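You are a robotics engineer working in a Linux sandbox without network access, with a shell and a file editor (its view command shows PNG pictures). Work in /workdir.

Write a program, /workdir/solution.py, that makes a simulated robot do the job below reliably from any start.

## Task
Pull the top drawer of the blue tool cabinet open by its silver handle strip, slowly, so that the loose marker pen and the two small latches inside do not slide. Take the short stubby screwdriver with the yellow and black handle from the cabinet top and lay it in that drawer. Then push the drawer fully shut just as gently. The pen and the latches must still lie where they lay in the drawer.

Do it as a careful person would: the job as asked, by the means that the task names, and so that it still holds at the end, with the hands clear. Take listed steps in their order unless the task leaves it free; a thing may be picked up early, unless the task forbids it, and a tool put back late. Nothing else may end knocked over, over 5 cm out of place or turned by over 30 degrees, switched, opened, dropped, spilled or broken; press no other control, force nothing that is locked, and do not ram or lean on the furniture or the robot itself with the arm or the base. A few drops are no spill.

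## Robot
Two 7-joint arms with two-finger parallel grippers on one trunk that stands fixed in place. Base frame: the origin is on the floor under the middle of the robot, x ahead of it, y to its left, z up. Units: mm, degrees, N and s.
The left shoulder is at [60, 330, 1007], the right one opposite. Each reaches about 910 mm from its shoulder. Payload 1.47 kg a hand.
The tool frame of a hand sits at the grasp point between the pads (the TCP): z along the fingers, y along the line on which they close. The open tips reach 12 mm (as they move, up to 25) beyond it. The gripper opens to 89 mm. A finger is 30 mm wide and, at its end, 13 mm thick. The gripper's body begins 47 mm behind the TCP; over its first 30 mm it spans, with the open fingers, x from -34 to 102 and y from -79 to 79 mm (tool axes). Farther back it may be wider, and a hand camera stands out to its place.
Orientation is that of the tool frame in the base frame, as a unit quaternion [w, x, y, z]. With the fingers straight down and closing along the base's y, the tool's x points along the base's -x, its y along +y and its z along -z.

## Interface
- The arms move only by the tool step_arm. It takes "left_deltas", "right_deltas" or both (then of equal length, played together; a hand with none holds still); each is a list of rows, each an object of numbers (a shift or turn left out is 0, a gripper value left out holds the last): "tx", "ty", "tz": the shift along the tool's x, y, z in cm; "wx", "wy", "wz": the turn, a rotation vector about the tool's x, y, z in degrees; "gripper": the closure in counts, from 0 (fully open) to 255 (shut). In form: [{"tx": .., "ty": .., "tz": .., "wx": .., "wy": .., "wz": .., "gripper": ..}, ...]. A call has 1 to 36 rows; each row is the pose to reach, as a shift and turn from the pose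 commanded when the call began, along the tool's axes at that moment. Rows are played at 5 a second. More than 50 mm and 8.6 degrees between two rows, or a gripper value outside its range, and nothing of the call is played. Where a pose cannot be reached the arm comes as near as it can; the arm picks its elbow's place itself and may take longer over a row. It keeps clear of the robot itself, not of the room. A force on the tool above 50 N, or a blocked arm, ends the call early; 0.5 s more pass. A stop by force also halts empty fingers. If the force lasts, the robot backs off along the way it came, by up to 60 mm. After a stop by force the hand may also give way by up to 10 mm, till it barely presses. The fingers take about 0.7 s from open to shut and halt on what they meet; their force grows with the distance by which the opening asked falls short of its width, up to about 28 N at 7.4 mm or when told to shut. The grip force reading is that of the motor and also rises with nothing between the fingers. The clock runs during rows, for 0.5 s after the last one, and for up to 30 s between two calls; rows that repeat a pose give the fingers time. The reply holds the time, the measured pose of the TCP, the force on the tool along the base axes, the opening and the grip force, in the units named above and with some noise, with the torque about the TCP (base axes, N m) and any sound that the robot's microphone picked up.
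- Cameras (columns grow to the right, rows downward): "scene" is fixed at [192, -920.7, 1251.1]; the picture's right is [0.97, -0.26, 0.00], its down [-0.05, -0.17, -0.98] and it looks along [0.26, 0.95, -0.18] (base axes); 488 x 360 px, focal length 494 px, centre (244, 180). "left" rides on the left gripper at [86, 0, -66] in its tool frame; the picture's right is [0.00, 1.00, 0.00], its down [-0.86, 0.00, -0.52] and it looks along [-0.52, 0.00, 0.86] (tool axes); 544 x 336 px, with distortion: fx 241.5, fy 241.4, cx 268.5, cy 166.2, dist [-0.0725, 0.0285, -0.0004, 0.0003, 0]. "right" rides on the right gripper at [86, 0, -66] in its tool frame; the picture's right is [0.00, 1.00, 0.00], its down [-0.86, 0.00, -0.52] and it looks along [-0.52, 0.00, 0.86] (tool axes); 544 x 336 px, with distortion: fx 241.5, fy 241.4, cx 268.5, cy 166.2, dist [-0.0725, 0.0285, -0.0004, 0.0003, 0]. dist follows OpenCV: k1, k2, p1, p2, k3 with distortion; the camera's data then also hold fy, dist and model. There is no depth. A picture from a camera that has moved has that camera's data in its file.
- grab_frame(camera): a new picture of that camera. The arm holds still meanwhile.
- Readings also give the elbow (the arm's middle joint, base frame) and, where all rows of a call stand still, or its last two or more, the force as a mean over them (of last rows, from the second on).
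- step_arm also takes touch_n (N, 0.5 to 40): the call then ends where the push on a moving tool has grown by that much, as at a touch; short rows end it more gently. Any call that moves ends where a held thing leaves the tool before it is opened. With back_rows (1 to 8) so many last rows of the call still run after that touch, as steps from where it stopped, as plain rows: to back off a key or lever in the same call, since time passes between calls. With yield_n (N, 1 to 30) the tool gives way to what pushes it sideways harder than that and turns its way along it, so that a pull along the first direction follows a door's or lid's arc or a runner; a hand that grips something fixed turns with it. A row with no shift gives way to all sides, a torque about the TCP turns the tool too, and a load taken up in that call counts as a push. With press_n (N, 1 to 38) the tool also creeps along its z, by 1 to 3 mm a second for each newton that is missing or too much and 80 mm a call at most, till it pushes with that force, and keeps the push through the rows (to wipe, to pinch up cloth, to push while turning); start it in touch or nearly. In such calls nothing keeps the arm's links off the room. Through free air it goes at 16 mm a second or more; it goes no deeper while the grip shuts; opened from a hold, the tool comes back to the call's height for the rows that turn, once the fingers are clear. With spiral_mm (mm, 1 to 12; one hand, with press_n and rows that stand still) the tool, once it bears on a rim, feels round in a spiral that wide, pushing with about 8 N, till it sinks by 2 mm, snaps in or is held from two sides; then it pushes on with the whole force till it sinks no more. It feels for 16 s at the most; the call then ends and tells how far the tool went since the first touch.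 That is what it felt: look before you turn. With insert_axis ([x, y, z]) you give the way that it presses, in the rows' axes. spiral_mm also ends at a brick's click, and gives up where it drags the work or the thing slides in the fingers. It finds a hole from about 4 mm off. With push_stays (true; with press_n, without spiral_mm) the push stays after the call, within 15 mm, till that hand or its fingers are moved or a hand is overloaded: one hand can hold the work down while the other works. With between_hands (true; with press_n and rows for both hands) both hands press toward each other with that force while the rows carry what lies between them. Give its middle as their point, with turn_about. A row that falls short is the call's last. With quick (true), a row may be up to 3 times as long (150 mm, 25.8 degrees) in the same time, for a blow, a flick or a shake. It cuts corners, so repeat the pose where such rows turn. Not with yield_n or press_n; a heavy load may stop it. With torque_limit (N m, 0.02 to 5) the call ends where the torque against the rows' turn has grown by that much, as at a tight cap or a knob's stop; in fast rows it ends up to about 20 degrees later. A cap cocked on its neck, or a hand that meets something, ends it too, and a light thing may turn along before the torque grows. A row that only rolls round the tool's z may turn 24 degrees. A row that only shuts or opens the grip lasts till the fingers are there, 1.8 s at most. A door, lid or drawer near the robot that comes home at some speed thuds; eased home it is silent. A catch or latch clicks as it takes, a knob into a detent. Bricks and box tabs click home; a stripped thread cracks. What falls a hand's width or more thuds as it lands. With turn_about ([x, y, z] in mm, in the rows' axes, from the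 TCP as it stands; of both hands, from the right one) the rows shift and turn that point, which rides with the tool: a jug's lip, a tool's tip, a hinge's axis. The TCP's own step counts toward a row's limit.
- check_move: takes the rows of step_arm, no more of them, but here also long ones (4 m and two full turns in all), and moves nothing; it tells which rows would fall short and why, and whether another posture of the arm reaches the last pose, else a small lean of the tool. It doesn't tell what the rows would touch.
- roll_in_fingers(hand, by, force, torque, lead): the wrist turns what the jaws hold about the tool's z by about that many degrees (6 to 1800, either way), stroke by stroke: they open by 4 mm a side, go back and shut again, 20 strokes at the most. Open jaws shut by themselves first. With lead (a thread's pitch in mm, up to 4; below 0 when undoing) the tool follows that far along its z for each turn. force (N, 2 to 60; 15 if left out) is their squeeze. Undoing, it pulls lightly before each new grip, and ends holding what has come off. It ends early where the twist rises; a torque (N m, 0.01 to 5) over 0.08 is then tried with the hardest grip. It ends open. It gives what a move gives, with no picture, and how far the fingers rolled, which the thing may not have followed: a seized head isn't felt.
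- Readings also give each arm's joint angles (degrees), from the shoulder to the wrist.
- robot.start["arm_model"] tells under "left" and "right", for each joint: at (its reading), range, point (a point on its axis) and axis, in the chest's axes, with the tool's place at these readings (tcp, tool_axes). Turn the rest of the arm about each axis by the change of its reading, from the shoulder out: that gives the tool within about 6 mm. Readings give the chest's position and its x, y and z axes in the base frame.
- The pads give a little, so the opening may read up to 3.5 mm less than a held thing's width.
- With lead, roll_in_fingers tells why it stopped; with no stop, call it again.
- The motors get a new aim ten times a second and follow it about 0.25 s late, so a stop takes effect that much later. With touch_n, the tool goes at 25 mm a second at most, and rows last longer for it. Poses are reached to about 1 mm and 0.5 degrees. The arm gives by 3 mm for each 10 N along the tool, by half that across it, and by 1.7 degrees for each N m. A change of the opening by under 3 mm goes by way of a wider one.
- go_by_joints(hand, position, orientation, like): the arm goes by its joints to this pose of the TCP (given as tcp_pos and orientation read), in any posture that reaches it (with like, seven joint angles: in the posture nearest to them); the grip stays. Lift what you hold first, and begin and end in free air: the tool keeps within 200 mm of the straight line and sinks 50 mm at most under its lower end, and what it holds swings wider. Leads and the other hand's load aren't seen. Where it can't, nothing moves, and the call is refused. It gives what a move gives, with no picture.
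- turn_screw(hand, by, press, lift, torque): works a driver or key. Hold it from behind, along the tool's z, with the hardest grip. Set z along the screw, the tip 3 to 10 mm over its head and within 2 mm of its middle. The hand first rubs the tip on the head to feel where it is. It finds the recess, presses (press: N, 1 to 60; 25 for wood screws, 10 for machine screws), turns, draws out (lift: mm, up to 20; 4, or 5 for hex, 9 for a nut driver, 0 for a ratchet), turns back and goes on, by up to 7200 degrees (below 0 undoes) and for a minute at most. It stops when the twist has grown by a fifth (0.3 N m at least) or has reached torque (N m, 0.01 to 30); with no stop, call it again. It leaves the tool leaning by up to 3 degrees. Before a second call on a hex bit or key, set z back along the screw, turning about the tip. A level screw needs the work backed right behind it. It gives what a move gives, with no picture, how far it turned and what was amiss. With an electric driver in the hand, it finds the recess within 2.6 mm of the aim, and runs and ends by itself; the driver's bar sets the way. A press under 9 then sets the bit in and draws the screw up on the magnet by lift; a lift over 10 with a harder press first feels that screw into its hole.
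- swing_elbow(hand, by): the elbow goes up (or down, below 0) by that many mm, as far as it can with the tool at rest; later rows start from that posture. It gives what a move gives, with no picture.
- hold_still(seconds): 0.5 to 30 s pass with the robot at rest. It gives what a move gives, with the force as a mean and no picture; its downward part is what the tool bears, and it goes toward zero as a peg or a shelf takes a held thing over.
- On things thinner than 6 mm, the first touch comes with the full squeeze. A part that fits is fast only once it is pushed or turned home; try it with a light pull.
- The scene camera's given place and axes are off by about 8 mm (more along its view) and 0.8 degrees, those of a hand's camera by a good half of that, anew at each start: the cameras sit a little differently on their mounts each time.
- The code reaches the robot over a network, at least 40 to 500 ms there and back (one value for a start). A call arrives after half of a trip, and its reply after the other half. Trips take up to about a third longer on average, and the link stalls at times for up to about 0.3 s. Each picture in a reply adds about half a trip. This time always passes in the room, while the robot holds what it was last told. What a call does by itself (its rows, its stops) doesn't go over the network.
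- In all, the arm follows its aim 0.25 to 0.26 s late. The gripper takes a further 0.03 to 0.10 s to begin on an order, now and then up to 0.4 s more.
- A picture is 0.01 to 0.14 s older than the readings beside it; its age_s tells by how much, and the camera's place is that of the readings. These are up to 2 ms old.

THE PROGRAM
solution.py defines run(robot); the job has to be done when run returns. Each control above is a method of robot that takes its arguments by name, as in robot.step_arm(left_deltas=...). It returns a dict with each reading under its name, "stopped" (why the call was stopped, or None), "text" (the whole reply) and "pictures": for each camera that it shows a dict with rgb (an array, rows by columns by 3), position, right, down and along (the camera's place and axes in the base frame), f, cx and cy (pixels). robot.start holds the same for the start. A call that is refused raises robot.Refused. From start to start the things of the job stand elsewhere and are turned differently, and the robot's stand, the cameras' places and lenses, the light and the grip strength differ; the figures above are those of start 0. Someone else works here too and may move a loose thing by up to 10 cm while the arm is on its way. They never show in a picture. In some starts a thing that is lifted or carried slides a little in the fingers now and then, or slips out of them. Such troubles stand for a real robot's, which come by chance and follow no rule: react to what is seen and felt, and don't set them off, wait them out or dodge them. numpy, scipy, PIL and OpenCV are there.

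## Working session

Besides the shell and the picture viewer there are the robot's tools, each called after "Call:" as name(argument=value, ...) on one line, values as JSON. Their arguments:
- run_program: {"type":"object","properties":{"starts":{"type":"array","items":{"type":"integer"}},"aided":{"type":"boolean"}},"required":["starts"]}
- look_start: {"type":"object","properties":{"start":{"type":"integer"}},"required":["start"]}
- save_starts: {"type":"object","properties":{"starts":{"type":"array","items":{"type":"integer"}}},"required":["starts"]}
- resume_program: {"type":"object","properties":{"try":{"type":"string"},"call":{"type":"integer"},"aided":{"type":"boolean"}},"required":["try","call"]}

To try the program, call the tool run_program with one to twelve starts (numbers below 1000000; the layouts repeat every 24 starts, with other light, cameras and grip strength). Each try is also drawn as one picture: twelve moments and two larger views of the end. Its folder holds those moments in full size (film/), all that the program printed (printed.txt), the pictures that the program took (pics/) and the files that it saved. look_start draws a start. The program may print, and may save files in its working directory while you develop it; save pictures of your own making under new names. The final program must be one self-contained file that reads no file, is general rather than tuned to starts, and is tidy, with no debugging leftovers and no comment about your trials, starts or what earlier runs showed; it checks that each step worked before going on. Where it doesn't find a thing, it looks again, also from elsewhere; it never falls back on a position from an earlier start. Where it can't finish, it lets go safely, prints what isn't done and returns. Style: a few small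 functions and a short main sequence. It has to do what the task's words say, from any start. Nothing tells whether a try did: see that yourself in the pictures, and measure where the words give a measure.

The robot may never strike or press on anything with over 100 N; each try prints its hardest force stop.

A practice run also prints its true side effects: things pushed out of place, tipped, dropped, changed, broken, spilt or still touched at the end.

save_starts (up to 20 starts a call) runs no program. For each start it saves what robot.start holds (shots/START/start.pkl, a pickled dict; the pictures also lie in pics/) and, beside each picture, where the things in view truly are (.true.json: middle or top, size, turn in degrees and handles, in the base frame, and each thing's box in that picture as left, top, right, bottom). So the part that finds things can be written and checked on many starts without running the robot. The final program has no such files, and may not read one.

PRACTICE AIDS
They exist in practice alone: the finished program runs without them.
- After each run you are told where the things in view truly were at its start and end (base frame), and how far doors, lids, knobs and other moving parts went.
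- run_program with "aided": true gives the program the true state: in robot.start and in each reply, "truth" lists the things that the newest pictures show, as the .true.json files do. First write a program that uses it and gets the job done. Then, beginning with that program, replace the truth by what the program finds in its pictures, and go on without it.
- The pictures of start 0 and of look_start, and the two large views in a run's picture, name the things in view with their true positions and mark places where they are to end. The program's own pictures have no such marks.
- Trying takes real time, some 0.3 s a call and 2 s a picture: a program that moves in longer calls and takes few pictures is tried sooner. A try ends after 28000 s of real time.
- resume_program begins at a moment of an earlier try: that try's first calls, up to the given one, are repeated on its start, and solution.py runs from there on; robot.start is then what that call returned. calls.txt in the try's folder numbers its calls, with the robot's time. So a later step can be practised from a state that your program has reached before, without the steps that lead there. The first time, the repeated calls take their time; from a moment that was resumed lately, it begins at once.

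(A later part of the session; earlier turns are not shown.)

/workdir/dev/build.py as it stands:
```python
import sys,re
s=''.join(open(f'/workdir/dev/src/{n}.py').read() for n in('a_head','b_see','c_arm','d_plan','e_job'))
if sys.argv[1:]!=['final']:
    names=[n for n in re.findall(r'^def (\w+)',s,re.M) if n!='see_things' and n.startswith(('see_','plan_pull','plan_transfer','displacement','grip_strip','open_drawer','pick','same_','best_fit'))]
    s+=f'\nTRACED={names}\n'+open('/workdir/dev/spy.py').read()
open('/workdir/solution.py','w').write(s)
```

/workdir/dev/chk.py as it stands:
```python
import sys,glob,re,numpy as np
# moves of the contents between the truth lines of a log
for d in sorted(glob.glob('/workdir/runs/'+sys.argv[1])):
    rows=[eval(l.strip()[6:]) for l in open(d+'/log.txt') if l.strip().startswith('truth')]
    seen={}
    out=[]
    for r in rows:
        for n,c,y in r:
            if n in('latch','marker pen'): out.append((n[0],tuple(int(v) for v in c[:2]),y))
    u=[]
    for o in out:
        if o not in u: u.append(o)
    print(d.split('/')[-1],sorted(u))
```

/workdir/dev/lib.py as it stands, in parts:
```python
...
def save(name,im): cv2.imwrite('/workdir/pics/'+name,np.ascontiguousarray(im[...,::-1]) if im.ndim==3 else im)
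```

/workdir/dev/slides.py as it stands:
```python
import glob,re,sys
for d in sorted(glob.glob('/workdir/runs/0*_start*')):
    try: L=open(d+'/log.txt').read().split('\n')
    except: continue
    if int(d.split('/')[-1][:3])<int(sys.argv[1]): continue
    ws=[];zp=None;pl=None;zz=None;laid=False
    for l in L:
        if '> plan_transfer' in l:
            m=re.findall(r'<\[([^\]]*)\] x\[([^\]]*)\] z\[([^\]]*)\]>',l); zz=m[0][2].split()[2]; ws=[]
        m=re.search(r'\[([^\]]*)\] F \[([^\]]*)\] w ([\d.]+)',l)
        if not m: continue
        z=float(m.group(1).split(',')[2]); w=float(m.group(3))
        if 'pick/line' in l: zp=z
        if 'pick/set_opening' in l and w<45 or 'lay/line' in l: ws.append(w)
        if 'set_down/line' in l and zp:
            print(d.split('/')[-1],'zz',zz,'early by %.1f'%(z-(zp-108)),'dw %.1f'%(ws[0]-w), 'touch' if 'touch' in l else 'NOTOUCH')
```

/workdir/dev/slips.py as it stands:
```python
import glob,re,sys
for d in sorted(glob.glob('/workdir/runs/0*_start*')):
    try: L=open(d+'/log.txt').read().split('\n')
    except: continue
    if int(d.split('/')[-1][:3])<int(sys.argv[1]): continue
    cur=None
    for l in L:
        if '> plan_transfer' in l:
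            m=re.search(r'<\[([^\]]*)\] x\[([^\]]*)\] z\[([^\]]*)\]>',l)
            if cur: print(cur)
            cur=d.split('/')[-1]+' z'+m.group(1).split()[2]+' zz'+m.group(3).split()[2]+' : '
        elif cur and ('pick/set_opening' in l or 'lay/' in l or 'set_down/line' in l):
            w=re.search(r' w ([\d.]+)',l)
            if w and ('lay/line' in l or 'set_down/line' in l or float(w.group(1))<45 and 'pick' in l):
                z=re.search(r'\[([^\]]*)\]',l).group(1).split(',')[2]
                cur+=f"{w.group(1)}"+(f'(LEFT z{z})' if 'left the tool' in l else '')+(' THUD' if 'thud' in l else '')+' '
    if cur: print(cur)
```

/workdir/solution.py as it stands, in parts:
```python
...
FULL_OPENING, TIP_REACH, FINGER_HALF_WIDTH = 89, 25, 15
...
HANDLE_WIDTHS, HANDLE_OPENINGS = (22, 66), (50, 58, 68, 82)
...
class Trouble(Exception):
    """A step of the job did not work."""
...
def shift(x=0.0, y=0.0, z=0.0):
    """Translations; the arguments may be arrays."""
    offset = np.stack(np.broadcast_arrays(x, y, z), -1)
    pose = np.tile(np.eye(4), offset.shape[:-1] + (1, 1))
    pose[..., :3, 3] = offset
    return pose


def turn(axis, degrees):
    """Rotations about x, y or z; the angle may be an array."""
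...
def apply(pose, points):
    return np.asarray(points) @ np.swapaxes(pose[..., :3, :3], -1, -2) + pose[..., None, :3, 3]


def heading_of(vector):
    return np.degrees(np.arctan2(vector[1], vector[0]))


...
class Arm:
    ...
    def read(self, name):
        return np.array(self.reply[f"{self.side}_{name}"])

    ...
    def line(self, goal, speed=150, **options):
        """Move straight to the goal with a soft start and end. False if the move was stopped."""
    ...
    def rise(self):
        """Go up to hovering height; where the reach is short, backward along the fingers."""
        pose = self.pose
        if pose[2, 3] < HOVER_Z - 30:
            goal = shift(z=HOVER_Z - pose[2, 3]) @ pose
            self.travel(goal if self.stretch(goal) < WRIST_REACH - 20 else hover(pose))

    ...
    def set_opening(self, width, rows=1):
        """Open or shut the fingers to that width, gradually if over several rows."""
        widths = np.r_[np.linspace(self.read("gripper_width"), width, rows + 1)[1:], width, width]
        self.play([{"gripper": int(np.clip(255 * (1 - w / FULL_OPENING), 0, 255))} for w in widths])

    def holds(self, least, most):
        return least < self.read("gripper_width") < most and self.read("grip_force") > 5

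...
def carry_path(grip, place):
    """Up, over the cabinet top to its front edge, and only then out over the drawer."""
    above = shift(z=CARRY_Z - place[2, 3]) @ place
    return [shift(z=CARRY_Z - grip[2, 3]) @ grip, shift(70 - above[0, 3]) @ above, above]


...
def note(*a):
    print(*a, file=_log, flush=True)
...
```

View /tmp/m.png

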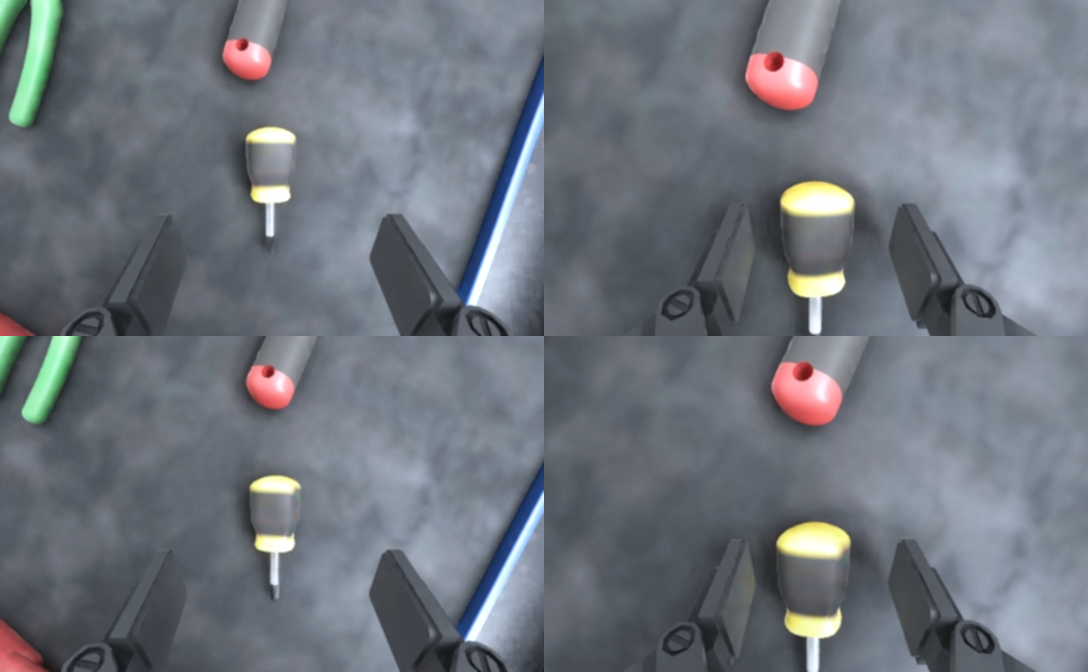

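```bash
cd /workdir; cat dev/maps.py; python3 - <<'E'
from PIL import Image
import glob
fs=[]
for d in ['017_start53','017_start55','017_start56','017_start57','017_start58','017_start54']:
    g=sorted(f for f in glob.glob(f'runs/{d}/pics/*.png') if '000_' not in f)
    fs.append(g[1])
W=Image.new('RGB',(1088,1008))
for i,f in enumerate(fs): W.paste(Image.open(f).convert('RGB'),((i%2)*544,(i//2)*336))
W.save('/tmp/m.png')
E
```

```text
import sys,gzip,pickle,glob,re
exec(''.join(open(f'/workdir/dev/src/{n}.py').read() for n in('a_head','b_see')))
import lib
def calls(run,name): return [(f,)+pickle.load(gzip.open(f))[1:] for f in sorted(glob.glob(f'/workdir/runs/{run}/call_*_{name}.pkl.gz'),key=lambda f:int(re.search(r'call_(\d+)',f)[1]))]
def overlay(p,z,m,gain=1.5):
    im=np.uint8(np.clip(from_above(p,p['rgb'],z)*gain,0,255)).copy()
    e=m&~ndimage.binary_erosion(m); im[e]=(0,255,0); return im[::-1,::-1]
if __name__=='__main__':
    out=[]; kind=sys.argv[1]
    for run in sorted(sum([glob.glob('/workdir/runs/'+p) for p in sys.argv[2:]],[])):
        run=run.split('/')[-1]
        if kind=='d':
            cs=calls(run,'see_contents')
            if not cs: continue
            a=cs[0][1]; im=overlay(a[0],FLOOR_Z+10,see_contents(*a[:2])[1],2)[240:400,50:370].copy()
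        else:
            cs=calls(run,'see_tools')
            if not cs: continue
            a=cs[-1][1]; im=overlay(a[0],MAT_Z+10,see_tools(*a),1)
            i,j=(540-a[1][0,3])/2,(420-a[1][1,3])/2
            im=cv2.getRectSubPix(np.ascontiguousarray(im),(213,160),(float(j),float(i)))
        cv2.putText(im,run,(2,10),0,0.35,(255,255,0),1); out.append(im)
    n=3 if kind=='d' else 4
    while len(out)%n: out.append(0*out[0])
    im=np.vstack([np.hstack(out[i:i+n]) for i in range(0,len(out),n)]); lib.save(f'maps_{kind}.png',cv2.resize(im,None,fx=1.5,fy=1.5))
```

View /tmp/m.png

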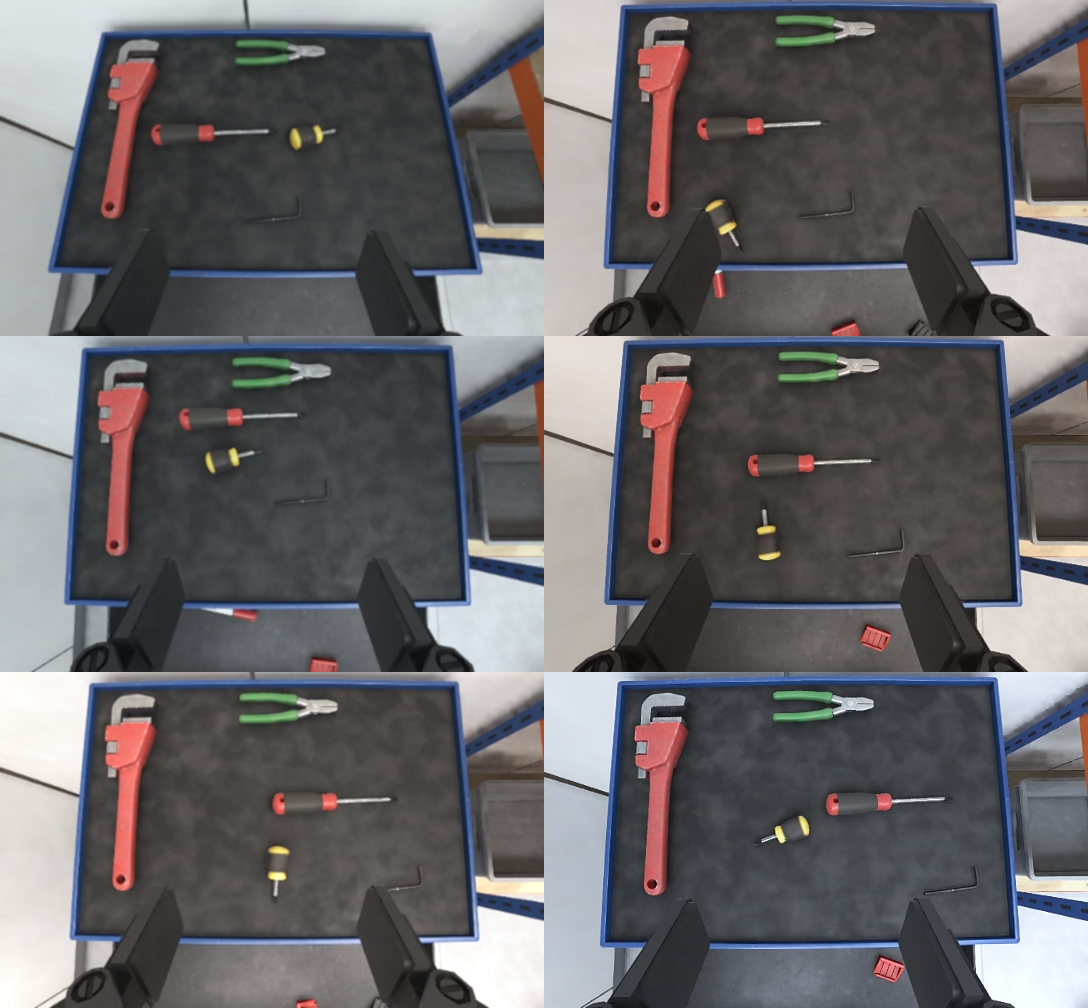

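```bash
cd /workdir/dev; cp -r src src_017; sed -i 's/^TIP_HEIGHT = 6 .*/TIP_HEIGHT = 2.5                        # of the fingertips over the mat, for a deep grip/' src/a_head.py; grep -n TIP_HEIGHT src/*; python3 build.py
```

```text
src/a_head.py:39:TIP_HEIGHT = 2.5                        # of the fingertips over the mat, for a deep grip
src/d_plan.py:86:        poses = screwdriver @ shift(back[:, 0] + along, back[:, 1] + aside, TIP_HEIGHT - lowest) @ turned
```

Call:
run_program(starts=[8,54,29,18,36], aided=true)

```text
start 8: the program ran to its end; ended at 295 s after 99 calls; force stops 0; side effects: none; picture: runs/018_start8/film.png
truly, at the start (base frame, mm): top tool cabinet drawer middle [646.0, -50.0, 872.0], slid to 0.0 (shut 0.0, open 375.0); stubby screwdriver middle [764.0, 2.0, 976.0], turned -73.0 degrees; hex key middle [705.0, -110.0, 962.0], turned -84.0 degrees
truly, at the end (base frame, mm): top tool cabinet drawer middle [646.0, -50.0, 872.0], slid to -0.0 (shut 0.0, open 375.0); stubby screwdriver middle [643.0, -72.0, 869.0], turned -53.0 degrees; latch middle [658.0, -316.0, 859.0], turned -144.0 degrees; marker pen middle [713.0, 38.0, 861.0], turned -101.0 degrees
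truly, parts that move: top tool cabinet drawer slides from 0 (shut) to 375 (open) mm: 0 at the start, 0 to 237.1 on the way, -0 at the end; second tool cabinet drawer slides from 0 (shut) to 375 (open) mm: 0 at the start, 0 to 0 on the way, 0 at the end; third tool cabinet drawer slides from 0 (shut) to 375 (open) mm: 0 at the start, 0 to 0 on the way, 0 at the end; fourth tool cabinet drawer slides from 0 (shut) to 375 (open) mm: 0 at the start, 0 to 0 on the way, 0 at the end
The screwdriver slipped out of the fingers.
Done.

start 54: the program ran to its end; ended at 258 s after 91 calls; force stops 0; side effects: none; picture: runs/018_start54/film.png
truly, at the start (base frame, mm): top tool cabinet drawer middle [646.0, -50.0, 872.0], slid to 0.0 (shut 0.0, open 375.0); stubby screwdriver middle [695.0, -5.0, 976.0], turned 109.0 degrees; hex key middle [617.0, -283.0, 962.0], turned -84.0 degrees
truly, at the end (base frame, mm): top tool cabinet drawer middle [646.0, -50.0, 872.0], slid to -0.0 (shut 0.0, open 375.0); stubby screwdriver middle [652.0, -9.0, 868.0], turned 85.0 degrees; latch middle [671.0, -207.0, 859.0], turned -111.0 degrees
truly, parts that move: top tool cabinet drawer slides from 0 (shut) to 375 (open) mm: 0 at the start, 0 to 239.7 on the way, -0 at the end; second tool cabinet drawer slides from 0 (shut) to 375 (open) mm: 0 at the start, 0 to 0 on the way, 0 at the end; third tool cabinet drawer slides from 0 (shut) to 375 (open) mm: 0 at the start, 0 to 0 on the way, 0 at the end; fourth tool cabinet drawer slides from 0 (shut) to 375 (open) mm: 0 at the start, 0 to 0 on the way, 0 at the end
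The screwdriver slipped out of the fingers.
Done.

start 29: the program ran to its end; ended at 212 s after 74 calls; force stops 0; side effects: none; picture: runs/018_start29/film.png
truly, at the start (base frame, mm): top tool cabinet drawer middle [746.0, 50.0, 872.0], slid to 0.0 (shut 0.0, open 375.0); stubby screwdriver middle [845.0, -39.0, 976.0], turned -74.0 degrees
truly, at the end (base frame, mm): top tool cabinet drawer middle [746.0, 50.0, 872.0], slid to 0.0 (shut 0.0, open 375.0); stubby screwdriver middle [774.0, 30.0, 869.0], turned -87.0 degrees; latch middle [680.0, -107.0, 859.0], turned 97.0 degrees; latch middle [827.0, -162.0, 859.0], turned 84.0 degrees
truly, parts that move: top tool cabinet drawer slides from 0 (shut) to 375 (open) mm: 0 at the start, 0 to 239.2 on the way, 0 at the end; second tool cabinet drawer slides from 0 (shut) to 375 (open) mm: 0 at the start, 0 to 0 on the way, 0 at the end; third tool cabinet drawer slides from 0 (shut) to 375 (open) mm: 0 at the start, 0 to 0 on the way, 0 at the end; fourth tool cabinet drawer slides from 0 (shut) to 375 (open) mm: 0 at the start, 0 to 0 on the way, 0 at the end
Done.

start 18: the program ran to its end; ended at 299 s after 103 calls; force stops 0; side effects: none; picture: runs/018_start18/film.png
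truly, at the start (base frame, mm): top tool cabinet drawer middle [696.0, 0.0, 872.0], slid to 0.0 (shut 0.0, open 375.0); stubby screwdriver middle [829.0, -144.0, 976.0], turned -39.0 degrees
truly, at the end (base frame, mm): top tool cabinet drawer middle [696.0, 0.0, 872.0], slid to 0.0 (shut 0.0, open 375.0); stubby screwdriver middle [727.0, 129.0, 866.0], turned 57.0 degrees
truly, parts that move: top tool cabinet drawer slides from 0 (shut) to 375 (open) mm: 0 at the start, 0 to 239.7 on the way, 0 at the end; second tool cabinet drawer slides from 0 (shut) to 375 (open) mm: 0 at the start, 0 to 0 on the way, 0 at the end; third tool cabinet drawer slides from 0 (shut) to 375 (open) mm: 0 at the start, 0 to 0 on the way, 0 at the end; fourth tool cabinet drawer slides from 0 (shut) to 375 (open) mm: 0 at the start, 0 to 0 on the way, 0 at the end
The screwdriver slipped out of the fingers.
The screwdriver slipped out of the fingers.
Done.

start 36: the program ran to its end; ended at 283 s after 113 calls; force stops 0; side effects: none; picture: runs/018_start36/film.png
truly, at the start (base frame, mm): top tool cabinet drawer middle [646.0, 50.0, 872.0], slid to 0.0 (shut 0.0, open 375.0); stubby screwdriver middle [831.0, -16.0, 976.0], turned -122.0 degrees; hex key middle [617.0, -190.0, 962.0], turned -84.0 degrees
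truly, at the end (base frame, mm): top tool cabinet drawer middle [646.0, 50.0, 872.0], slid to 0.0 (shut 0.0, open 375.0); stubby screwdriver middle [656.0, 35.0, 864.0], turned -137.0 degrees; latch middle [637.0, -73.0, 859.0], turned -107.0 degrees; latch middle [823.0, -142.0, 859.0], turned -6.0 degrees; marker pen middle [584.0, 183.0, 861.0], turned -87.0 degrees
truly, parts that move: top tool cabinet drawer slides from 0 (shut) to 375 (open) mm: 0 at the start, 0 to 238.6 on the way, 0 at the end; second tool cabinet drawer slides from 0 (shut) to 375 (open) mm: 0 at the start, 0 to 0 on the way, 0 at the end; third tool cabinet drawer slides from 0 (shut) to 375 (open) mm: 0 at the start, 0 to 0 on the way, 0 at the end; fourth tool cabinet drawer slides from 0 (shut) to 375 (open) mm: 0 at the start, 0 to 0 on the way, 0 at the end
The screwdriver slipped out of the fingers.
The screwdriver slipped out of the fingers.
Done.
```

```bash
cd /workdir; python3 dev/slips.py 18; python3 dev/slides.py 18; python3 dev/slides2.py 18; python3 dev/chk.py '018*'; for s in 8 18 36; do echo == $s; grep "lay/\|pick/line\|pick/set\|plan_tr\|displacement <\|displacement N\|set_down/line" runs/018_start$s/log.txt | sed 's/stow_screwdriver\///; s/q \[.*\] \(STOP\)/\1/' | cut -c1-200; done
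```

```text
018_start18 z989.5 zz-64. : 35.5 0.0(LEFT z 1039.8) 
018_start18 z990.6 zz-77. : 38.0 38.0 0.3(LEFT z 1039.6) 
018_start18 z990.9 zz-87. : 32.1 32.1 32.1 32.1 32.1 32.1 
018_start29 z993.4 zz-64. : 41.8 41.8 41.8 40.6 40.6 40.6 
018_start36 z993.4 zz-64. : 36.1 0.0(LEFT z 1039.6) 
018_start36 z993.4 zz-64. : 37.5 37.5 0.0(LEFT z 1041.6) 
018_start36 z990.9 zz-87. : 36.8 36.8 36.8 36.8 36.8 36.8 
018_start54 z990.9 zz-87. : 36.5 36.5 0.6(LEFT z 1039.8) 
018_start54 z990.9 zz-87. : 35.6 35.6 35.6 35.6 35.6 35.6 
018_start8 z990.6 zz-77. : 35.0 35.0 0.2(LEFT z 1042.2) 
018_start8 z990.3 zz-94. : 
018_start8 z986.6 zz-100. : 35.6 35.6 35.6 35.6 35.6 35.6 
018_start18 zz -87. early by 1.9 dw 0.0 NOTOUCH
018_start29 zz -64. early by -0.1 dw 1.2 NOTOUCH
018_start36 zz -87. early by 0.5 dw 0.0 NOTOUCH
018_start54 zz -87. early by 0.2 dw 0.0 NOTOUCH
018_start8 zz -100. early by 0.5 dw 0.0 NOTOUCH
018_start18 zz -87. dw 0.0 rel at pick [34.5  0.6] change [-1.2 -0.5]
018_start29 zz -64. dw 1.2 rel at pick [32.7  3.2] change [-0.1  0.4]
018_start36 zz -87. dw 0.0 rel at pick [10.5  2.6] change [ 1.3 -2.7]
018_start54 zz -87. dw 0.0 rel at pick [32.  -6.4] change [1.6 5.1]
018_start8 zz -100. dw 0.0 rel at pick [20.8  7.3] change [ 1.  -4.1]
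018_start18 [('l', (473, -66), -154.0), ('l', (546, -245), 112.0), ('m', (639, 99), 124.0)]
018_start29 [('l', (441, -107), 97.0), ('l', (588, -162), 84.0), ('m', (720, 180), 142.0)]
018_start36 [('l', (398, -73), -107.0), ('l', (584, -142), -6.0), ('m', (345, 183), -87.0)]
018_start54 [('l', (431, -207), -111.0), ('l', (580, -254), -139.0), ('m', (526, 171), -127.0)]
018_start8 [('l', (354, -165), -98.0), ('l', (421, -316), -144.0), ('m', (476, 38), -101.0)]
== 8
   > plan_transfer (left, [  6.1  31.6  -0.2  60.5  38.   73.5 -72.8], <[239.8  78.3 990.6] x[ 23. -73.  64.] z[ 20. -61. -77.]>, 58, <[-109.5  -25.   882.6] x[ 42. -64.  64.] z[ 35. -54. -77.]>) 4.2s
   > displacement <[-2.7  0.3  0. ] x[100.   0.   0.] z[  0.   0. 100.]> 0.4s
32 t107.3 g/pick/set_opening l [746.0, 61.0, 1036.5] F [0.6, -0.7, 0.6] w 58.6 G 0.0 q [11, 39, 2, 62, 37, 62, -73]  
34 t113.7 g/pick/line l [754.0, 23.8, 990.2] F [0.8, 0.4, -0.6] w 58.6 G 0.0 q [14, 45, 3, 60, 37, 57, -72]  
   > displacement <[-0.8 -0.3  0. ] x[100.   0.   0.] z[  0.   0. 100.]> 0.4s
36 t118.9 g/pick/set_opening l [753.6, 24.2, 990.5] F [1.0, -0.6, 2.0] w 35.0 G 26.1 q [14, 44, 3, 61, 37, 56, -73]  
37 t121.0 lay/line l [753.7, 24.3, 1039.3] F [0.5, -0.3, -1.2] w 35.0 G 26.4 q [14, 44, 3, 53, 35, 63, -68]  
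38 t124.9 lay/line l [589.5, -77.0, 1042.2] F [-0.1, 1.2, 0.2] w 0.2 G 21.1 STOP stopped in row 15 (left hand): the held thing left the tool; the commanded pose is now the 
40 t128.9 lay/set_opening l [590.1, -77.2, 1119.0] F [0.3, -0.7, 0.3] w 88.6 G 0.0 q [33, 11, 1, 94, 23, 39, -37]  
   > plan_transfer (left, [ 32.2  24.7  -0.1  65.6   5.5  70.4 -16. ], <[131.1 -21.1 990.3] x[ 64. -69.  34.] z[ 23. -25. -94.]>, 68, <[-127.7  164.3  882.3] x[-27. -90.  34.] z[-10. -33. -94.]>) 5.0s
   > displacement None 0.7s
48 t148.7 g/pick/set_opening l [632.5, -60.0, 1047.6] F [-0.1, -0.2, 0.1] w 88.6 G 0.0 q [32, 29, 1, 70, 5, 61, -16]  
   > plan_transfer (right, [ 30.7  34.4  -0.   43.4   0.  102.1  89. ], <[ 63.4  31.6 986.6] x[ 53. -85.   0.] z[  -0.   -0. -100.]>, 50, <[-126.4   -4.2  878.6] x[ 53. -85.   0.] z[  -0.   -0. -100.]
   > displacement <[-7.9  5.4  0. ] x[100.   0.   0.] z[  0.   0. 100.]> 0.5s
56 t168.4 g/pick/set_opening r [579.0, -23.9, 1049.6] F [0.5, -0.6, 0.4] w 50.1 G 0.0 q [31, 27, -1, 68, 0, 86, 89]  
58 t174.6 g/pick/line r [569.8, -15.9, 985.7] F [-0.1, -0.7, 0.3] w 50.1 G 0.0 q [32, 25, -1, 81, 0, 74, 90]  
   > displacement <[-0.4 -0.2  0. ] x[100.   0.   0.] z[  0.   0. 100.]> 0.5s
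60 t179.4 g/pick/set_opening r [569.8, -17.2, 986.3] F [-0.9, 1.0, -0.2] w 35.6 G 25.6 q [32, 25, -1, 80, 1, 75, 89]  
61 t181.5 lay/line r [570.8, -17.4, 1039.7] F [-1.1, 0.5, -1.4] w 35.6 G 25.9 q [32, 26, -1, 71, 1, 84, 89]  
62 t183.6 lay/line r [583.6, -56.9, 1039.4] F [0.0, 0.3, -1.5] w 35.6 G 25.6 q [29, 23, -2, 74, 1, 82, 86]  
63 t187.8 lay/line r [391.0, -57.4, 1039.1] F [0.5, 1.2, -0.6] w 35.6 G 25.4 q [35, -10, 4, 116, 1, 74, 97]  
64 t190.9 lay/line r [388.4, -55.2, 914.1] F [0.3, -0.3, 0.2] w 35.6 G 25.5 q [35, -4, 5, 131, 0, 53, 98]  
65 t195.5 lay/set_down/line r [389.3, -56.5, 878.2] F [-0.4, -0.3, 0.3] w 35.6 G 25.5 STOP stopped in row 18 (right hand): the force on the tool changed by as much as was asked; the 
66 t197.6 lay/set_down/set_opening r [389.3, -56.5, 878.2] F [0.2, -0.3, 0.4] w 41.2 G 0.0 q [34, -1, 5, 134, 0, 47, 98]  
67 t199.5 lay/set_down/set_opening r [389.3, -56.5, 878.2] F [-0.3, -0.4, -0.5] w 53.4 G 0.1 q [34, -1, 5, 134, 0, 47, 98]  
70 t206.7 lay/set_down/set_opening r [390.0, -57.6, 1119.9] F [-0.2, -0.7, 0.2] w 89.1 G 0.1 q [33, -9, 6, 102, 1, 87, 97]  
== 18
   > plan_transfer (right, [ 41.6  36.4  -0.3  56.1 -49.7  81.6  86.1], <[ 230.7 -119.1  989.5] x[ 49. -41.  77.] z[ 59. -49. -64.]>, 68, <[-129.8   54.1  881.5] x[-6. 64. 77.] z[ -7.  76. -64.]>) 4.0
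   > displacement <[2.8 2.4 0. ] x[100.   0.   0.] z[  0.   0. 100.]> 0.5s
30 t99.5 g/pick/set_opening r [762.0, -92.8, 1028.4] F [-0.3, -0.1, -0.5] w 67.6 G 0.1 q [33, 43, -4, 60, -49, 66, 87]  
32 t105.7 g/pick/line r [799.6, -119.8, 989.6] F [-0.5, 1.0, 0.0] w 67.6 G 0.1 q [29, 50, -5, 56, -48, 61, 85]  
   > displacement <[ 1.1 -2.6  0. ] x[100.   0.   0.] z[  0.   0. 100.]> 0.5s
34 t110.4 g/pick/set_opening r [799.6, -119.8, 989.7] F [-0.6, -0.6, 0.0] w 35.5 G 21.1 q [29, 50, -5, 56, -48, 61, 85]  
35 t112.9 lay/line r [798.4, -118.4, 1039.8] F [-0.2, -0.1, -0.3] w 0.0 G 15.7 STOP stopped in row 6 (right hand): the held thing left the tool; the commanded pose is now the 
37 t117.2 lay/set_opening r [723.2, -58.0, 1119.6] F [0.9, 1.1, 0.4] w 88.9 G 0.0 q [38, 41, -4, 50, -46, 78, 80]  
   > plan_transfer (right, [ 31.8  27.8   0.5  66.6 -37.5  68.3  69.8], <[ 229.6 -120.6  990.6] x[ 67. -37.  64.] z[ 56. -31. -77.]>, 68, <[-88.7  69.8 882.6] x[ 55. -53.  64.] z[ 46. -45. -77.]>) 4.4
   > displacement <[1.5 3.  0. ] x[100.   0.   0.] z[  0.   0. 100.]> 0.7s
45 t135.9 g/pick/set_opening r [762.8, -106.2, 1037.2] F [0.4, 0.5, -0.1] w 68.1 G 0.0 q [27, 37, -2, 66, -37, 57, 69]  
47 t142.0 g/pick/line r [796.0, -120.8, 991.7] F [0.1, 0.6, 0.4] w 68.1 G 0.0 q [24, 44, -2, 62, -37, 53, 69]  
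   > displacement <[ 1.6 -1.1  0. ] x[100.   0.   0.] z[  0.   0. 100.]> 0.6s
49 t146.1 g/pick/set_opening r [796.0, -120.4, 992.1] F [-0.3, -0.5, 0.0] w 38.0 G 21.8 q [24, 44, -2, 62, -37, 54, 69]  
50 t148.2 lay/line r [797.3, -120.2, 1039.0] F [-0.9, 0.1, -0.9] w 38.0 G 21.4 q [24, 45, -2, 54, -35, 60, 64]  
51 t151.4 lay/line r [693.3, 0.2, 1039.6] F [-0.5, 1.6, -0.5] w 0.3 G 18.3 STOP stopped in row 12 (right hand): the held thing left the tool; the commanded pose is now th 
53 t155.5 lay/set_opening r [640.8, 37.3, 1120.3] F [-0.2, 0.0, -0.2] w 88.6 G 0.1 q [47, 46, -4, 35, -36, 92, 79]  
   > plan_transfer (right, [ 28.1  30.    0.2  59.6 -25.5  73.8  58.9], <[ 200.7 -122.2  990.9] x[ 77. -40.  50.] z[ 44. -23. -87.]>, 68, <[-97.7 106.2 882.9] x[40. 77. 50.] z[ 23.  44. -87.]>) 5.1s
   > displacement <[1.2 1.4 0. ] x[100.   0.   0.] z[  0.   0. 100.]> 0.5s
61 t175.2 g/pick/set_opening r [741.7, -112.2, 1043.0] F [0.2, 0.5, 0.2] w 67.6 G 0.0 q [26, 35, -4, 64, -23, 63, 58]  
63 t181.5 g/pick/line r [767.4, -125.4, 989.9] F [0.0, 0.2, -0.8] w 67.6 G 0.0 q [23, 41, -2, 64, -25, 58, 60]  
   > displacement <[-3.  -3.2  0. ] x[100.   0.   0.] z[  0.   0. 100.]> 0.6s
65 t186.4 g/pick/set_opening r [767.4, -125.2, 989.9] F [0.3, -0.2, 0.2] w 32.1 G 21.6 q [23, 41, -2, 64, -25, 58, 60]  
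66 t188.4 lay/line r [765.7, -125.2, 1039.3] F [-0.1, -0.3, -1.0] w 32.1 G 21.4 q [23, 41, -2, 56, -24, 65, 56]  
67 t193.4 lay/line r [636.4, 102.2, 1041.7] F [0.0, -0.2, -1.1] w 32.1 G 21.1 q [10, 33, 33, 75, -5, 49, -26]  
68 t197.3 lay/line r [467.6, 103.6, 1038.8] F [0.4, 0.2, -0.4] w 32.1 G 21.4 q [4, 4, 41, 112, 11, 36, -26]  
69 t200.3 lay/line r [468.2, 102.3, 918.3] F [0.4, 0.2, -1.3] w 32.1 G 21.8 q [9, 15, 38, 123, 3, 17, -22]  
70 t204.7 lay/set_down/line r [468.9, 101.0, 883.8] F [0.8, 0.0, 0.6] w 32.1 G 20.8 STOP stopped in row 18 (right hand): the force on the tool changed by as much as was asked; the 
71 t206.7 lay/set_down/set_opening r [468.9, 101.0, 883.7] F [-0.5, 0.8, 0.8] w 38.9 G 0.0 q [11, 19, 34, 124, 0, 12, -21]  
72 t208.5 lay/set_down/set_opening r [468.9, 101.0, 883.7] F [0.3, 0.1, 0.3] w 50.8 G 0.0 q [11, 19, 34, 124, 0, 12, -21]  
75 t215.4 lay/set_down/set_opening r [466.4, 99.9, 1120.7] F [0.3, -0.3, 0.1] w 88.9 G 0.1 q [4, 1, 40, 102, 12, 49, -24]  
== 36
   > plan_transfer (right, [  9.8  21.4  -0.5  82.2  47.8  46.4 -58.2], <[317.2 -37.2 993.4] x[52. 39. 76.] z[ 47.  62. -64.]>, 68, <[-71.9  41.6 885.4] x[60. 24. 76.] z[ 61.  47. -64.]>) 5.4s
   > displacement <[ 1.4 -5.5  0. ] x[100.   0.   0.] z[  0.   0. 100.]> 0.6s
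32 t95.6 g/pick/set_opening r [804.8, -37.9, 1032.7] F [-0.7, 0.6, -0.7] w 68.0 G 0.1 q [15, 42, 2, 64, 46, 39, -54]  
34 t101.2 g/pick/line r [835.6, -6.6, 993.0] F [-0.8, -0.6, -1.2] w 67.4 G 0.1 q [17, 56, 1, 48, 43, 40, -50]  
   > displacement <[-0.2 -0.5  0. ] x[100.   0.   0.] z[  0.   0. 100.]> 0.5s
36 t105.3 g/pick/set_opening r [835.6, -6.7, 993.4] F [-0.1, 0.0, 0.3] w 36.1 G 26.5 q [17, 56, 1, 48, 43, 40, -50]  
37 t107.6 lay/line r [835.4, -7.3, 1039.6] F [-0.2, 1.3, 0.5] w 0.0 G 23.1 STOP stopped in row 6 (right hand): the held thing left the tool; the commanded pose is now the 
39 t111.3 lay/set_opening r [775.5, -84.8, 1121.9] F [-1.3, 0.3, -0.1] w 88.6 G 0.0 q [12, 31, 1, 69, 43, 47, -52]  
   > plan_transfer (right, [  7.6  21.7  -0.8  81.   49.3  51.1 -62.3], <[307.  -46.1 993.4] x[50. 42. 76.] z[ 43.  64. -64.]>, 58, <[-75.2  39.7 885.4] x[50. 42. 76.] z[ 43.  64. -64.]>) 3.5s
   > displacement <[ 1.4 -5.3  0. ] x[100.   0.   0.] z[  0.   0. 100.]> 0.5s
49 t132.8 g/pick/set_opening r [797.8, -50.1, 1032.1] F [0.2, -0.3, -0.2] w 58.0 G 0.0 q [14, 41, 1, 66, 48, 42, -59]  
51 t138.3 g/pick/line r [824.3, -14.8, 993.5] F [0.6, -0.5, -1.1] w 58.0 G 0.0 q [16, 53, 2, 52, 45, 42, -55]  
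   > displacement <[ 0.7 -0.4  0. ] x[100.   0.   0.] z[  0.   0. 100.]> 0.7s
53 t141.7 g/pick/set_opening r [824.1, -14.5, 993.7] F [1.0, -0.1, 2.4] w 37.5 G 26.9 q [16, 53, 2, 52, 46, 42, -55]  
54 t143.4 lay/line r [824.1, -14.7, 1039.3] F [0.6, 0.1, -1.3] w 37.5 G 27.6 q [16, 53, 0, 45, 42, 48, -50]  
55 t146.5 lay/line r [664.5, 45.6, 1041.6] F [-0.6, 0.1, -0.2] w 0.0 G 21.6 STOP stopped in row 13 (right hand): the held thing left the tool; the commanded pose is now th 
57 t149.8 lay/set_opening r [664.5, 43.1, 1120.0] F [0.2, 0.1, 0.8] w 88.9 G 0.1 q [28, 18, 0, 89, 42, 34, -46]  
   > plan_transfer (left, [ 33.4  15.2   1.3  81.6 -24.9  64.5  55.6], <[180.4  19.6 990.9] x[84. 20. 50.] z[ 49.  12. -87.]>, 50, <[-89.9   8.1 882.9] x[63. 60. 50.] z[ 36.  34. -87.]>) 3.5s
   > displacement <[-4.6 -4.   0. ] x[100.   0.   0.] z[  0.   0. 100.]> 0.5s
70 t173.0 g/pick/set_opening l [665.9, 48.7, 1040.6] F [-0.2, -0.4, -0.2] w 50.1 G 0.1 q [32, 22, -1, 86, -25, 53, 56]  
72 t178.7 g/pick/line l [692.0, 52.2, 991.1] F [-0.8, 0.0, 0.6] w 50.1 G 0.1 q [30, 27, -2, 85, -26, 48, 57]  
   > displacement <[-1.3 -1.   0. ] x[100.   0.   0.] z[  0.   0. 100.]> 0.5s
74 t182.7 g/pick/set_opening l [692.1, 51.9, 991.5] F [0.6, -0.2, -0.5] w 36.8 G 27.4 q [30, 27, -2, 85, -26, 48, 57]  
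75 t184.4 lay/line l [690.4, 52.5, 1040.0] F [-0.5, -0.2, -2.3] w 36.8 G 27.3 q [30, 26, -2, 80, -24, 54, 54]  
76 t187.0 lay/line l [586.8, 43.0, 1040.1] F [-0.3, -0.8, -0.7] w 36.8 G 27.7 q [44, 20, -5, 85, -30, 74, 91]  
77 t190.4 lay/line l [426.8, 42.2, 1039.6] F [0.8, -0.2, -0.3] w 36.8 G 27.1 q [51, -2, 2, 111, -30, 76, 105]  
78 t193.1 lay/line l [424.9, 43.8, 918.5] F [0.4, -0.2, -0.4] w 36.8 G 27.6 q [49, 4, 2, 124, -35, 60, 114]  
79 t197.1 lay/set_down/line l [425.7, 43.0, 883.6] F [0.4, -0.6, -0.2] w 36.8 G 26.9 STOP stopped in row 17 (left hand): the force on the tool changed by as much as was asked; the  
80 t198.9 lay/set_down/set_opening l [425.6, 43.0, 883.4] F [0.9, -0.1, -0.5] w 45.2 G 0.0 q [49, 7, 2, 126, -38, 56, 118]  
81 t200.4 lay/set_down/set_opening l [425.6, 43.0, 883.4] F [-0.4, 0.6, 0.1] w 57.7 G 0.1 q [49, 7, 2, 126, -38, 56, 118]  
84 t206.4 lay/set_down/set_opening l [426.1, 44.5, 1120.6] F [-0.2, -0.5, -0.4] w 88.3 G 0.1 q [48, -3, 5, 100, -30, 87, 99]  
```

```bash
cd /workdir/dev; python3 build.py; cat > diag.py <<'E'

def lay(arm, place):
    def where():
        r = arm.robot.grab_frame(camera=arm.side)
        t = [t for t in r['truth'] if t['name'] == 'stubby screwdriver']
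        P = arm.frame @ arm.pose
        if t:
            c = np.array(t[0].get('centre', t[0].get('top')))
            d = c - P[:3, 3]
            h = heading_of(P[:3, 1]) - 90
            note('   DIAG level', apply(turn('z', -h), [d])[0], 'yaw %.0f' % ((t[0]['yaw'] - h + 180) % 360 - 180), 'w', arm.read('gripper_width'), 't', arm.reply['time'], 'z', P[2, 3].round())
    where()
    path = carry_path(arm.pose, place)
    home = path[0]
    goals = [path[0]] + [shift(-60 * (k % 2 == 0)) @ home for k in range(8)]
    for pose in goals:
        arm.line(pose, 70)
        where()
        if not arm.holds(*HANDLE_WIDTHS):
            note('   DIAG lost')
            arm.rise()
            arm.set_opening(FULL_OPENING)
            return
    raise Trouble('diag end')
def let_go(arm): pass
E
cat diag.py >> /workdir/solution.py
```

```text
(no output)
```

Call:
run_program(starts=[8,18,36,54,17,57], aided=true)

```text
start 8: the program ran to its end; ended at 163 s after 62 calls; force stops 0; side effects: stubby screwdriver is still touched; picture: runs/019_start8/film.png
truly, at the start (base frame, mm): top tool cabinet drawer middle [646.0, -50.0, 872.0], slid to 0.0 (shut 0.0, open 375.0); stubby screwdriver middle [764.0, 2.0, 976.0], turned -73.0 degrees; hex key middle [705.0, -110.0, 962.0], turned -84.0 degrees
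truly, at the end (base frame, mm): top tool cabinet drawer middle [409.0, -50.0, 872.0], slid to 237.5 (shut 0.0, open 375.0); stubby screwdriver middle [765.0, 83.0, 1023.0], turned -71.0 degrees; top tool cabinet drawer inside top [499.0, -50.0, 852.0], turned -90.0 degrees; latch middle [354.0, -165.0, 859.0], turned -98.0 degrees; latch middle [421.0, -316.0, 859.0], turned -144.0 degrees; marker pen middle [476.0, 38.0, 861.0], turned -101.0 degrees; pipe wrench middle [771.0, 197.0, 975.0], turned 0.0 degrees; flat screwdriver middle [835.0, -13.0, 975.0], turned -86.0 degrees; pliers middle [911.0, -76.0, 968.0], turned -90.0 degrees; hex key middle [705.0, -110.0, 962.0], turned -84.0 degrees
truly, parts that move: top tool cabinet drawer slides from 0 (shut) to 375 (open) mm: 0 at the start, 0 to 237.5 on the way, 237.5 at the end; second tool cabinet drawer slides from 0 (shut) to 375 (open) mm: 0 at the start, 0 to 0 on the way, 0 at the end; third tool cabinet drawer slides from 0 (shut) to 375 (open) mm: 0 at the start, 0 to 0 on the way, 0 at the end; fourth tool cabinet drawer slides from 0 (shut) to 375 (open) mm: 0 at the start, 0 to 0 on the way, 0 at the end
Stopped: diag end.
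Not done: lay the screwdriver in it; shut the drawer.

start 18: the program ran to its end; ended at 138 s after 53 calls; force stops 0; side effects: stubby screwdriver is still touched; picture: runs/019_start18/film.png
truly, at the start (base frame, mm): top tool cabinet drawer middle [696.0, 0.0, 872.0], slid to 0.0 (shut 0.0, open 375.0); stubby screwdriver middle [829.0, -144.0, 976.0], turned -39.0 degrees
truly, at the end (base frame, mm): top tool cabinet drawer middle [457.0, 0.0, 872.0], slid to 238.8 (shut 0.0, open 375.0); stubby screwdriver middle [828.0, -144.0, 1027.0], turned -39.0 degrees; top tool cabinet drawer inside top [547.0, 0.0, 852.0], turned -90.0 degrees; latch middle [474.0, -66.0, 859.0], turned -154.0 degrees; marker pen middle [640.0, 99.0, 861.0], turned 124.0 degrees; hex key middle [746.0, -60.0, 962.0], turned -84.0 degrees; flat screwdriver middle [877.0, 37.0, 975.0], turned -86.0 degrees; pliers middle [961.0, -27.0, 968.0], turned -90.0 degrees; second tool cabinet drawer middle [696.0, 0.0, 779.0], slid to 0.0 (shut 0.0, open 375.0); pipe wrench middle [821.0, 247.0, 975.0], turned 0.0 degrees; third tool cabinet drawer middle [696.0, 0.0, 685.0], slid to 0.0 (shut 0.0, open 375.0)
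truly, parts that move: top tool cabinet drawer slides from 0 (shut) to 375 (open) mm: 0 at the start, 0 to 238.8 on the way, 238.8 at the end; second tool cabinet drawer slides from 0 (shut) to 375 (open) mm: 0 at the start, 0 to 0 on the way, 0 at the end; third tool cabinet drawer slides from 0 (shut) to 375 (open) mm: 0 at the start, 0 to 0 on the way, 0 at the end; fourth tool cabinet drawer slides from 0 (shut) to 375 (open) mm: 0 at the start, 0 to 0 on the way, 0 at the end
Stopped: diag end.
Not done: lay the screwdriver in it; shut the drawer.

start 36: the program ran to its end; ended at 127 s after 55 calls; force stops 0; side effects: stubby screwdriver is still touched; picture: runs/019_start36/film.png
truly, at the start (base frame, mm): top tool cabinet drawer middle [646.0, 50.0, 872.0], slid to 0.0 (shut 0.0, open 375.0); stubby screwdriver middle [831.0, -16.0, 976.0], turned -122.0 degrees; hex key middle [617.0, -190.0, 962.0], turned -84.0 degrees
truly, at the end (base frame, mm): top tool cabinet drawer middle [406.0, 50.0, 872.0], slid to 240.1 (shut 0.0, open 375.0); stubby screwdriver middle [830.0, -17.0, 1028.0], turned -134.0 degrees; top tool cabinet drawer inside top [496.0, 50.0, 852.0], turned -90.0 degrees; latch middle [397.0, -73.0, 859.0], turned -107.0 degrees; marker pen middle [344.0, 183.0, 861.0], turned -87.0 degrees; pliers middle [911.0, 24.0, 968.0], turned -90.0 degrees; flat screwdriver middle [748.0, -92.0, 975.0], turned -86.0 degrees; pipe wrench middle [771.0, 297.0, 975.0], turned 0.0 degrees; hex key middle [617.0, -190.0, 962.0], turned -84.0 degrees; second tool cabinet drawer middle [646.0, 50.0, 779.0], slid to 0.0 (shut 0.0, open 375.0); third tool cabinet drawer middle [646.0, 50.0, 685.0], slid to 0.0 (shut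 0.0, open 375.0)
truly, parts that move: top tool cabinet drawer slides from 0 (shut) to 375 (open) mm: 0 at the start, 0 to 240.1 on the way, 240.1 at the end; second tool cabinet drawer slides from 0 (shut) to 375 (open) mm: 0 at the start, 0 to 0 on the way, 0 at the end; third tool cabinet drawer slides from 0 (shut) to 375 (open) mm: 0 at the start, 0 to 0 on the way, 0 at the end; fourth tool cabinet drawer slides from 0 (shut) to 375 (open) mm: 0 at the start, 0 to 0 on the way, 0 at the end
Stopped: diag end.
Not done: lay the screwdriver in it; shut the drawer.

start 54: the program ran to its end; ended at 180 s after 74 calls; force stops 0; side effects: none; picture: runs/019_start54/film.png
truly, at the start (base frame, mm): top tool cabinet drawer middle [646.0, -50.0, 872.0], slid to 0.0 (shut 0.0, open 375.0); stubby screwdriver middle [695.0, -5.0, 976.0], turned 109.0 degrees; hex key middle [617.0, -283.0, 962.0], turned -84.0 degrees
truly, at the end (base frame, mm): top tool cabinet drawer middle [407.0, -50.0, 872.0], slid to 239.3 (shut 0.0, open 375.0); stubby screwdriver middle [650.0, 25.0, 969.0], turned 95.0 degrees; top tool cabinet drawer inside top [497.0, -50.0, 852.0], turned -90.0 degrees; latch middle [432.0, -207.0, 859.0], turned -111.0 degrees; marker pen middle [527.0, 171.0, 861.0], turned -127.0 degrees; flat screwdriver middle [748.0, -186.0, 975.0], turned -86.0 degrees; pipe wrench middle [771.0, 197.0, 975.0], turned 0.0 degrees; pliers middle [911.0, -76.0, 968.0], turned -90.0 degrees; second tool cabinet drawer middle [646.0, -50.0, 779.0], slid to 0.0 (shut 0.0, open 375.0); hex key middle [617.0, -283.0, 962.0], turned -84.0 degrees; third tool cabinet drawer middle [646.0, -50.0, 685.0], slid to 0.0 (shut 0.0,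 open 375.0)
truly, parts that move: top tool cabinet drawer slides from 0 (shut) to 375 (open) mm: 0 at the start, 0 to 239.3 on the way, 239.3 at the end; second tool cabinet drawer slides from 0 (shut) to 375 (open) mm: 0 at the start, 0 to 0 on the way, 0 at the end; third tool cabinet drawer slides from 0 (shut) to 375 (open) mm: 0 at the start, 0 to 0 on the way, 0 at the end; fourth tool cabinet drawer slides from 0 (shut) to 375 (open) mm: 0 at the start, 0 to 0 on the way, 0 at the end
Stopped: the left hand did not get through: stopped in row 1 (left hand): the held thing left the tool; the commanded pose is now the measured one.
Not done: lay the screwdriver in it; shut the drawer.

start 17: the program ran to its end; ended at 129 s after 54 calls; force stops 0; side effects: stubby screwdriver is still touched; picture: runs/019_start17/film.png
truly, at the start (base frame, mm): top tool cabinet drawer middle [646.0, -50.0, 872.0], slid to 0.0 (shut 0.0, open 375.0); stubby screwdriver middle [653.0, -187.0, 976.0], turned 77.0 degrees
truly, at the end (base frame, mm): top tool cabinet drawer middle [408.0, -50.0, 872.0], slid to 238.2 (shut 0.0, open 375.0); stubby screwdriver middle [655.0, -188.0, 1029.0], turned 80.0 degrees; top tool cabinet drawer inside top [498.0, -50.0, 852.0], turned -90.0 degrees; latch middle [371.0, -202.0, 859.0], turned 141.0 degrees; latch middle [548.0, -297.0, 859.0], turned 38.0 degrees; marker pen middle [587.0, -14.0, 861.0], turned -83.0 degrees; hex key middle [713.0, -110.0, 962.0], turned -84.0 degrees; flat screwdriver middle [843.0, -13.0, 975.0], turned -86.0 degrees; pliers middle [911.0, -77.0, 968.0], turned -90.0 degrees; second tool cabinet drawer middle [646.0, -50.0, 779.0], slid to 0.0 (shut 0.0, open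 375.0); third tool cabinet drawer middle [646.0, -50.0, 685.0], slid to 0.0 (shut 0.0, open 375.0); pipe wrench middle [771.0, 197.0, 975.0], turned 0.0 degrees
truly, parts that move: top tool cabinet drawer slides from 0 (shut) to 375 (open) mm: 0 at the start, 0 to 238.2 on the way, 238.2 at the end; second tool cabinet drawer slides from 0 (shut) to 375 (open) mm: 0 at the start, 0 to 0 on the way, 0 at the end; third tool cabinet drawer slides from 0 (shut) to 375 (open) mm: 0 at the start, 0 to 0 on the way, 0 at the end; fourth tool cabinet drawer slides from 0 (shut) to 375 (open) mm: 0 at the start, 0 to 0 on the way, 0 at the end
Stopped: diag end.
Not done: lay the screwdriver in it; shut the drawer.

start 57: the program ran to its end; ended at 127 s after 54 calls; force stops 0; side effects: stubby screwdriver is still touched; picture: runs/019_start57/film.png
truly, at the start (base frame, mm): top tool cabinet drawer middle [646.0, 0.0, 872.0], slid to 0.0 (shut 0.0, open 375.0); stubby screwdriver middle [640.0, 73.0, 976.0], turned 11.0 degrees; hex key middle [617.0, -103.0, 962.0], turned -84.0 degrees
truly, at the end (base frame, mm): top tool cabinet drawer middle [408.0, 0.0, 872.0], slid to 238.3 (shut 0.0, open 375.0); stubby screwdriver middle [639.0, 77.0, 1027.0], turned 4.0 degrees; top tool cabinet drawer inside top [498.0, 0.0, 852.0], turned -90.0 degrees; latch middle [418.0, -127.0, 859.0], turned -110.0 degrees; latch middle [504.0, -190.0, 859.0], turned 99.0 degrees; marker pen middle [572.0, 80.0, 861.0], turned 149.0 degrees; flat screwdriver middle [748.0, -5.0, 975.0], turned -86.0 degrees; hex key middle [617.0, -103.0, 962.0], turned -84.0 degrees; pipe wrench middle [771.0, 247.0, 975.0], turned 0.0 degrees; second tool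 cabinet drawer middle [646.0, 0.0, 779.0], slid to 0.0 (shut 0.0, open 375.0); pliers middle [911.0, -26.0, 968.0], turned -90.0 degrees; third tool cabinet drawer middle [646.0, 0.0, 685.0], slid to 0.0 (shut 0.0, open 375.0)
truly, parts that move: top tool cabinet drawer slides from 0 (shut) to 375 (open) mm: 0 at the start, 0 to 238.3 on the way, 238.3 at the end; second tool cabinet drawer slides from 0 (shut) to 375 (open) mm: 0 at the start, 0 to 0 on the way, 0 at the end; third tool cabinet drawer slides from 0 (shut) to 375 (open) mm: 0 at the start, 0 to 0 on the way, 0 at the end; fourth tool cabinet drawer slides from 0 (shut) to 375 (open) mm: 0 at the start, 0 to 0 on the way, 0 at the end
Stopped: diag end.
Not done: lay the screwdriver in it; shut the drawer.
```

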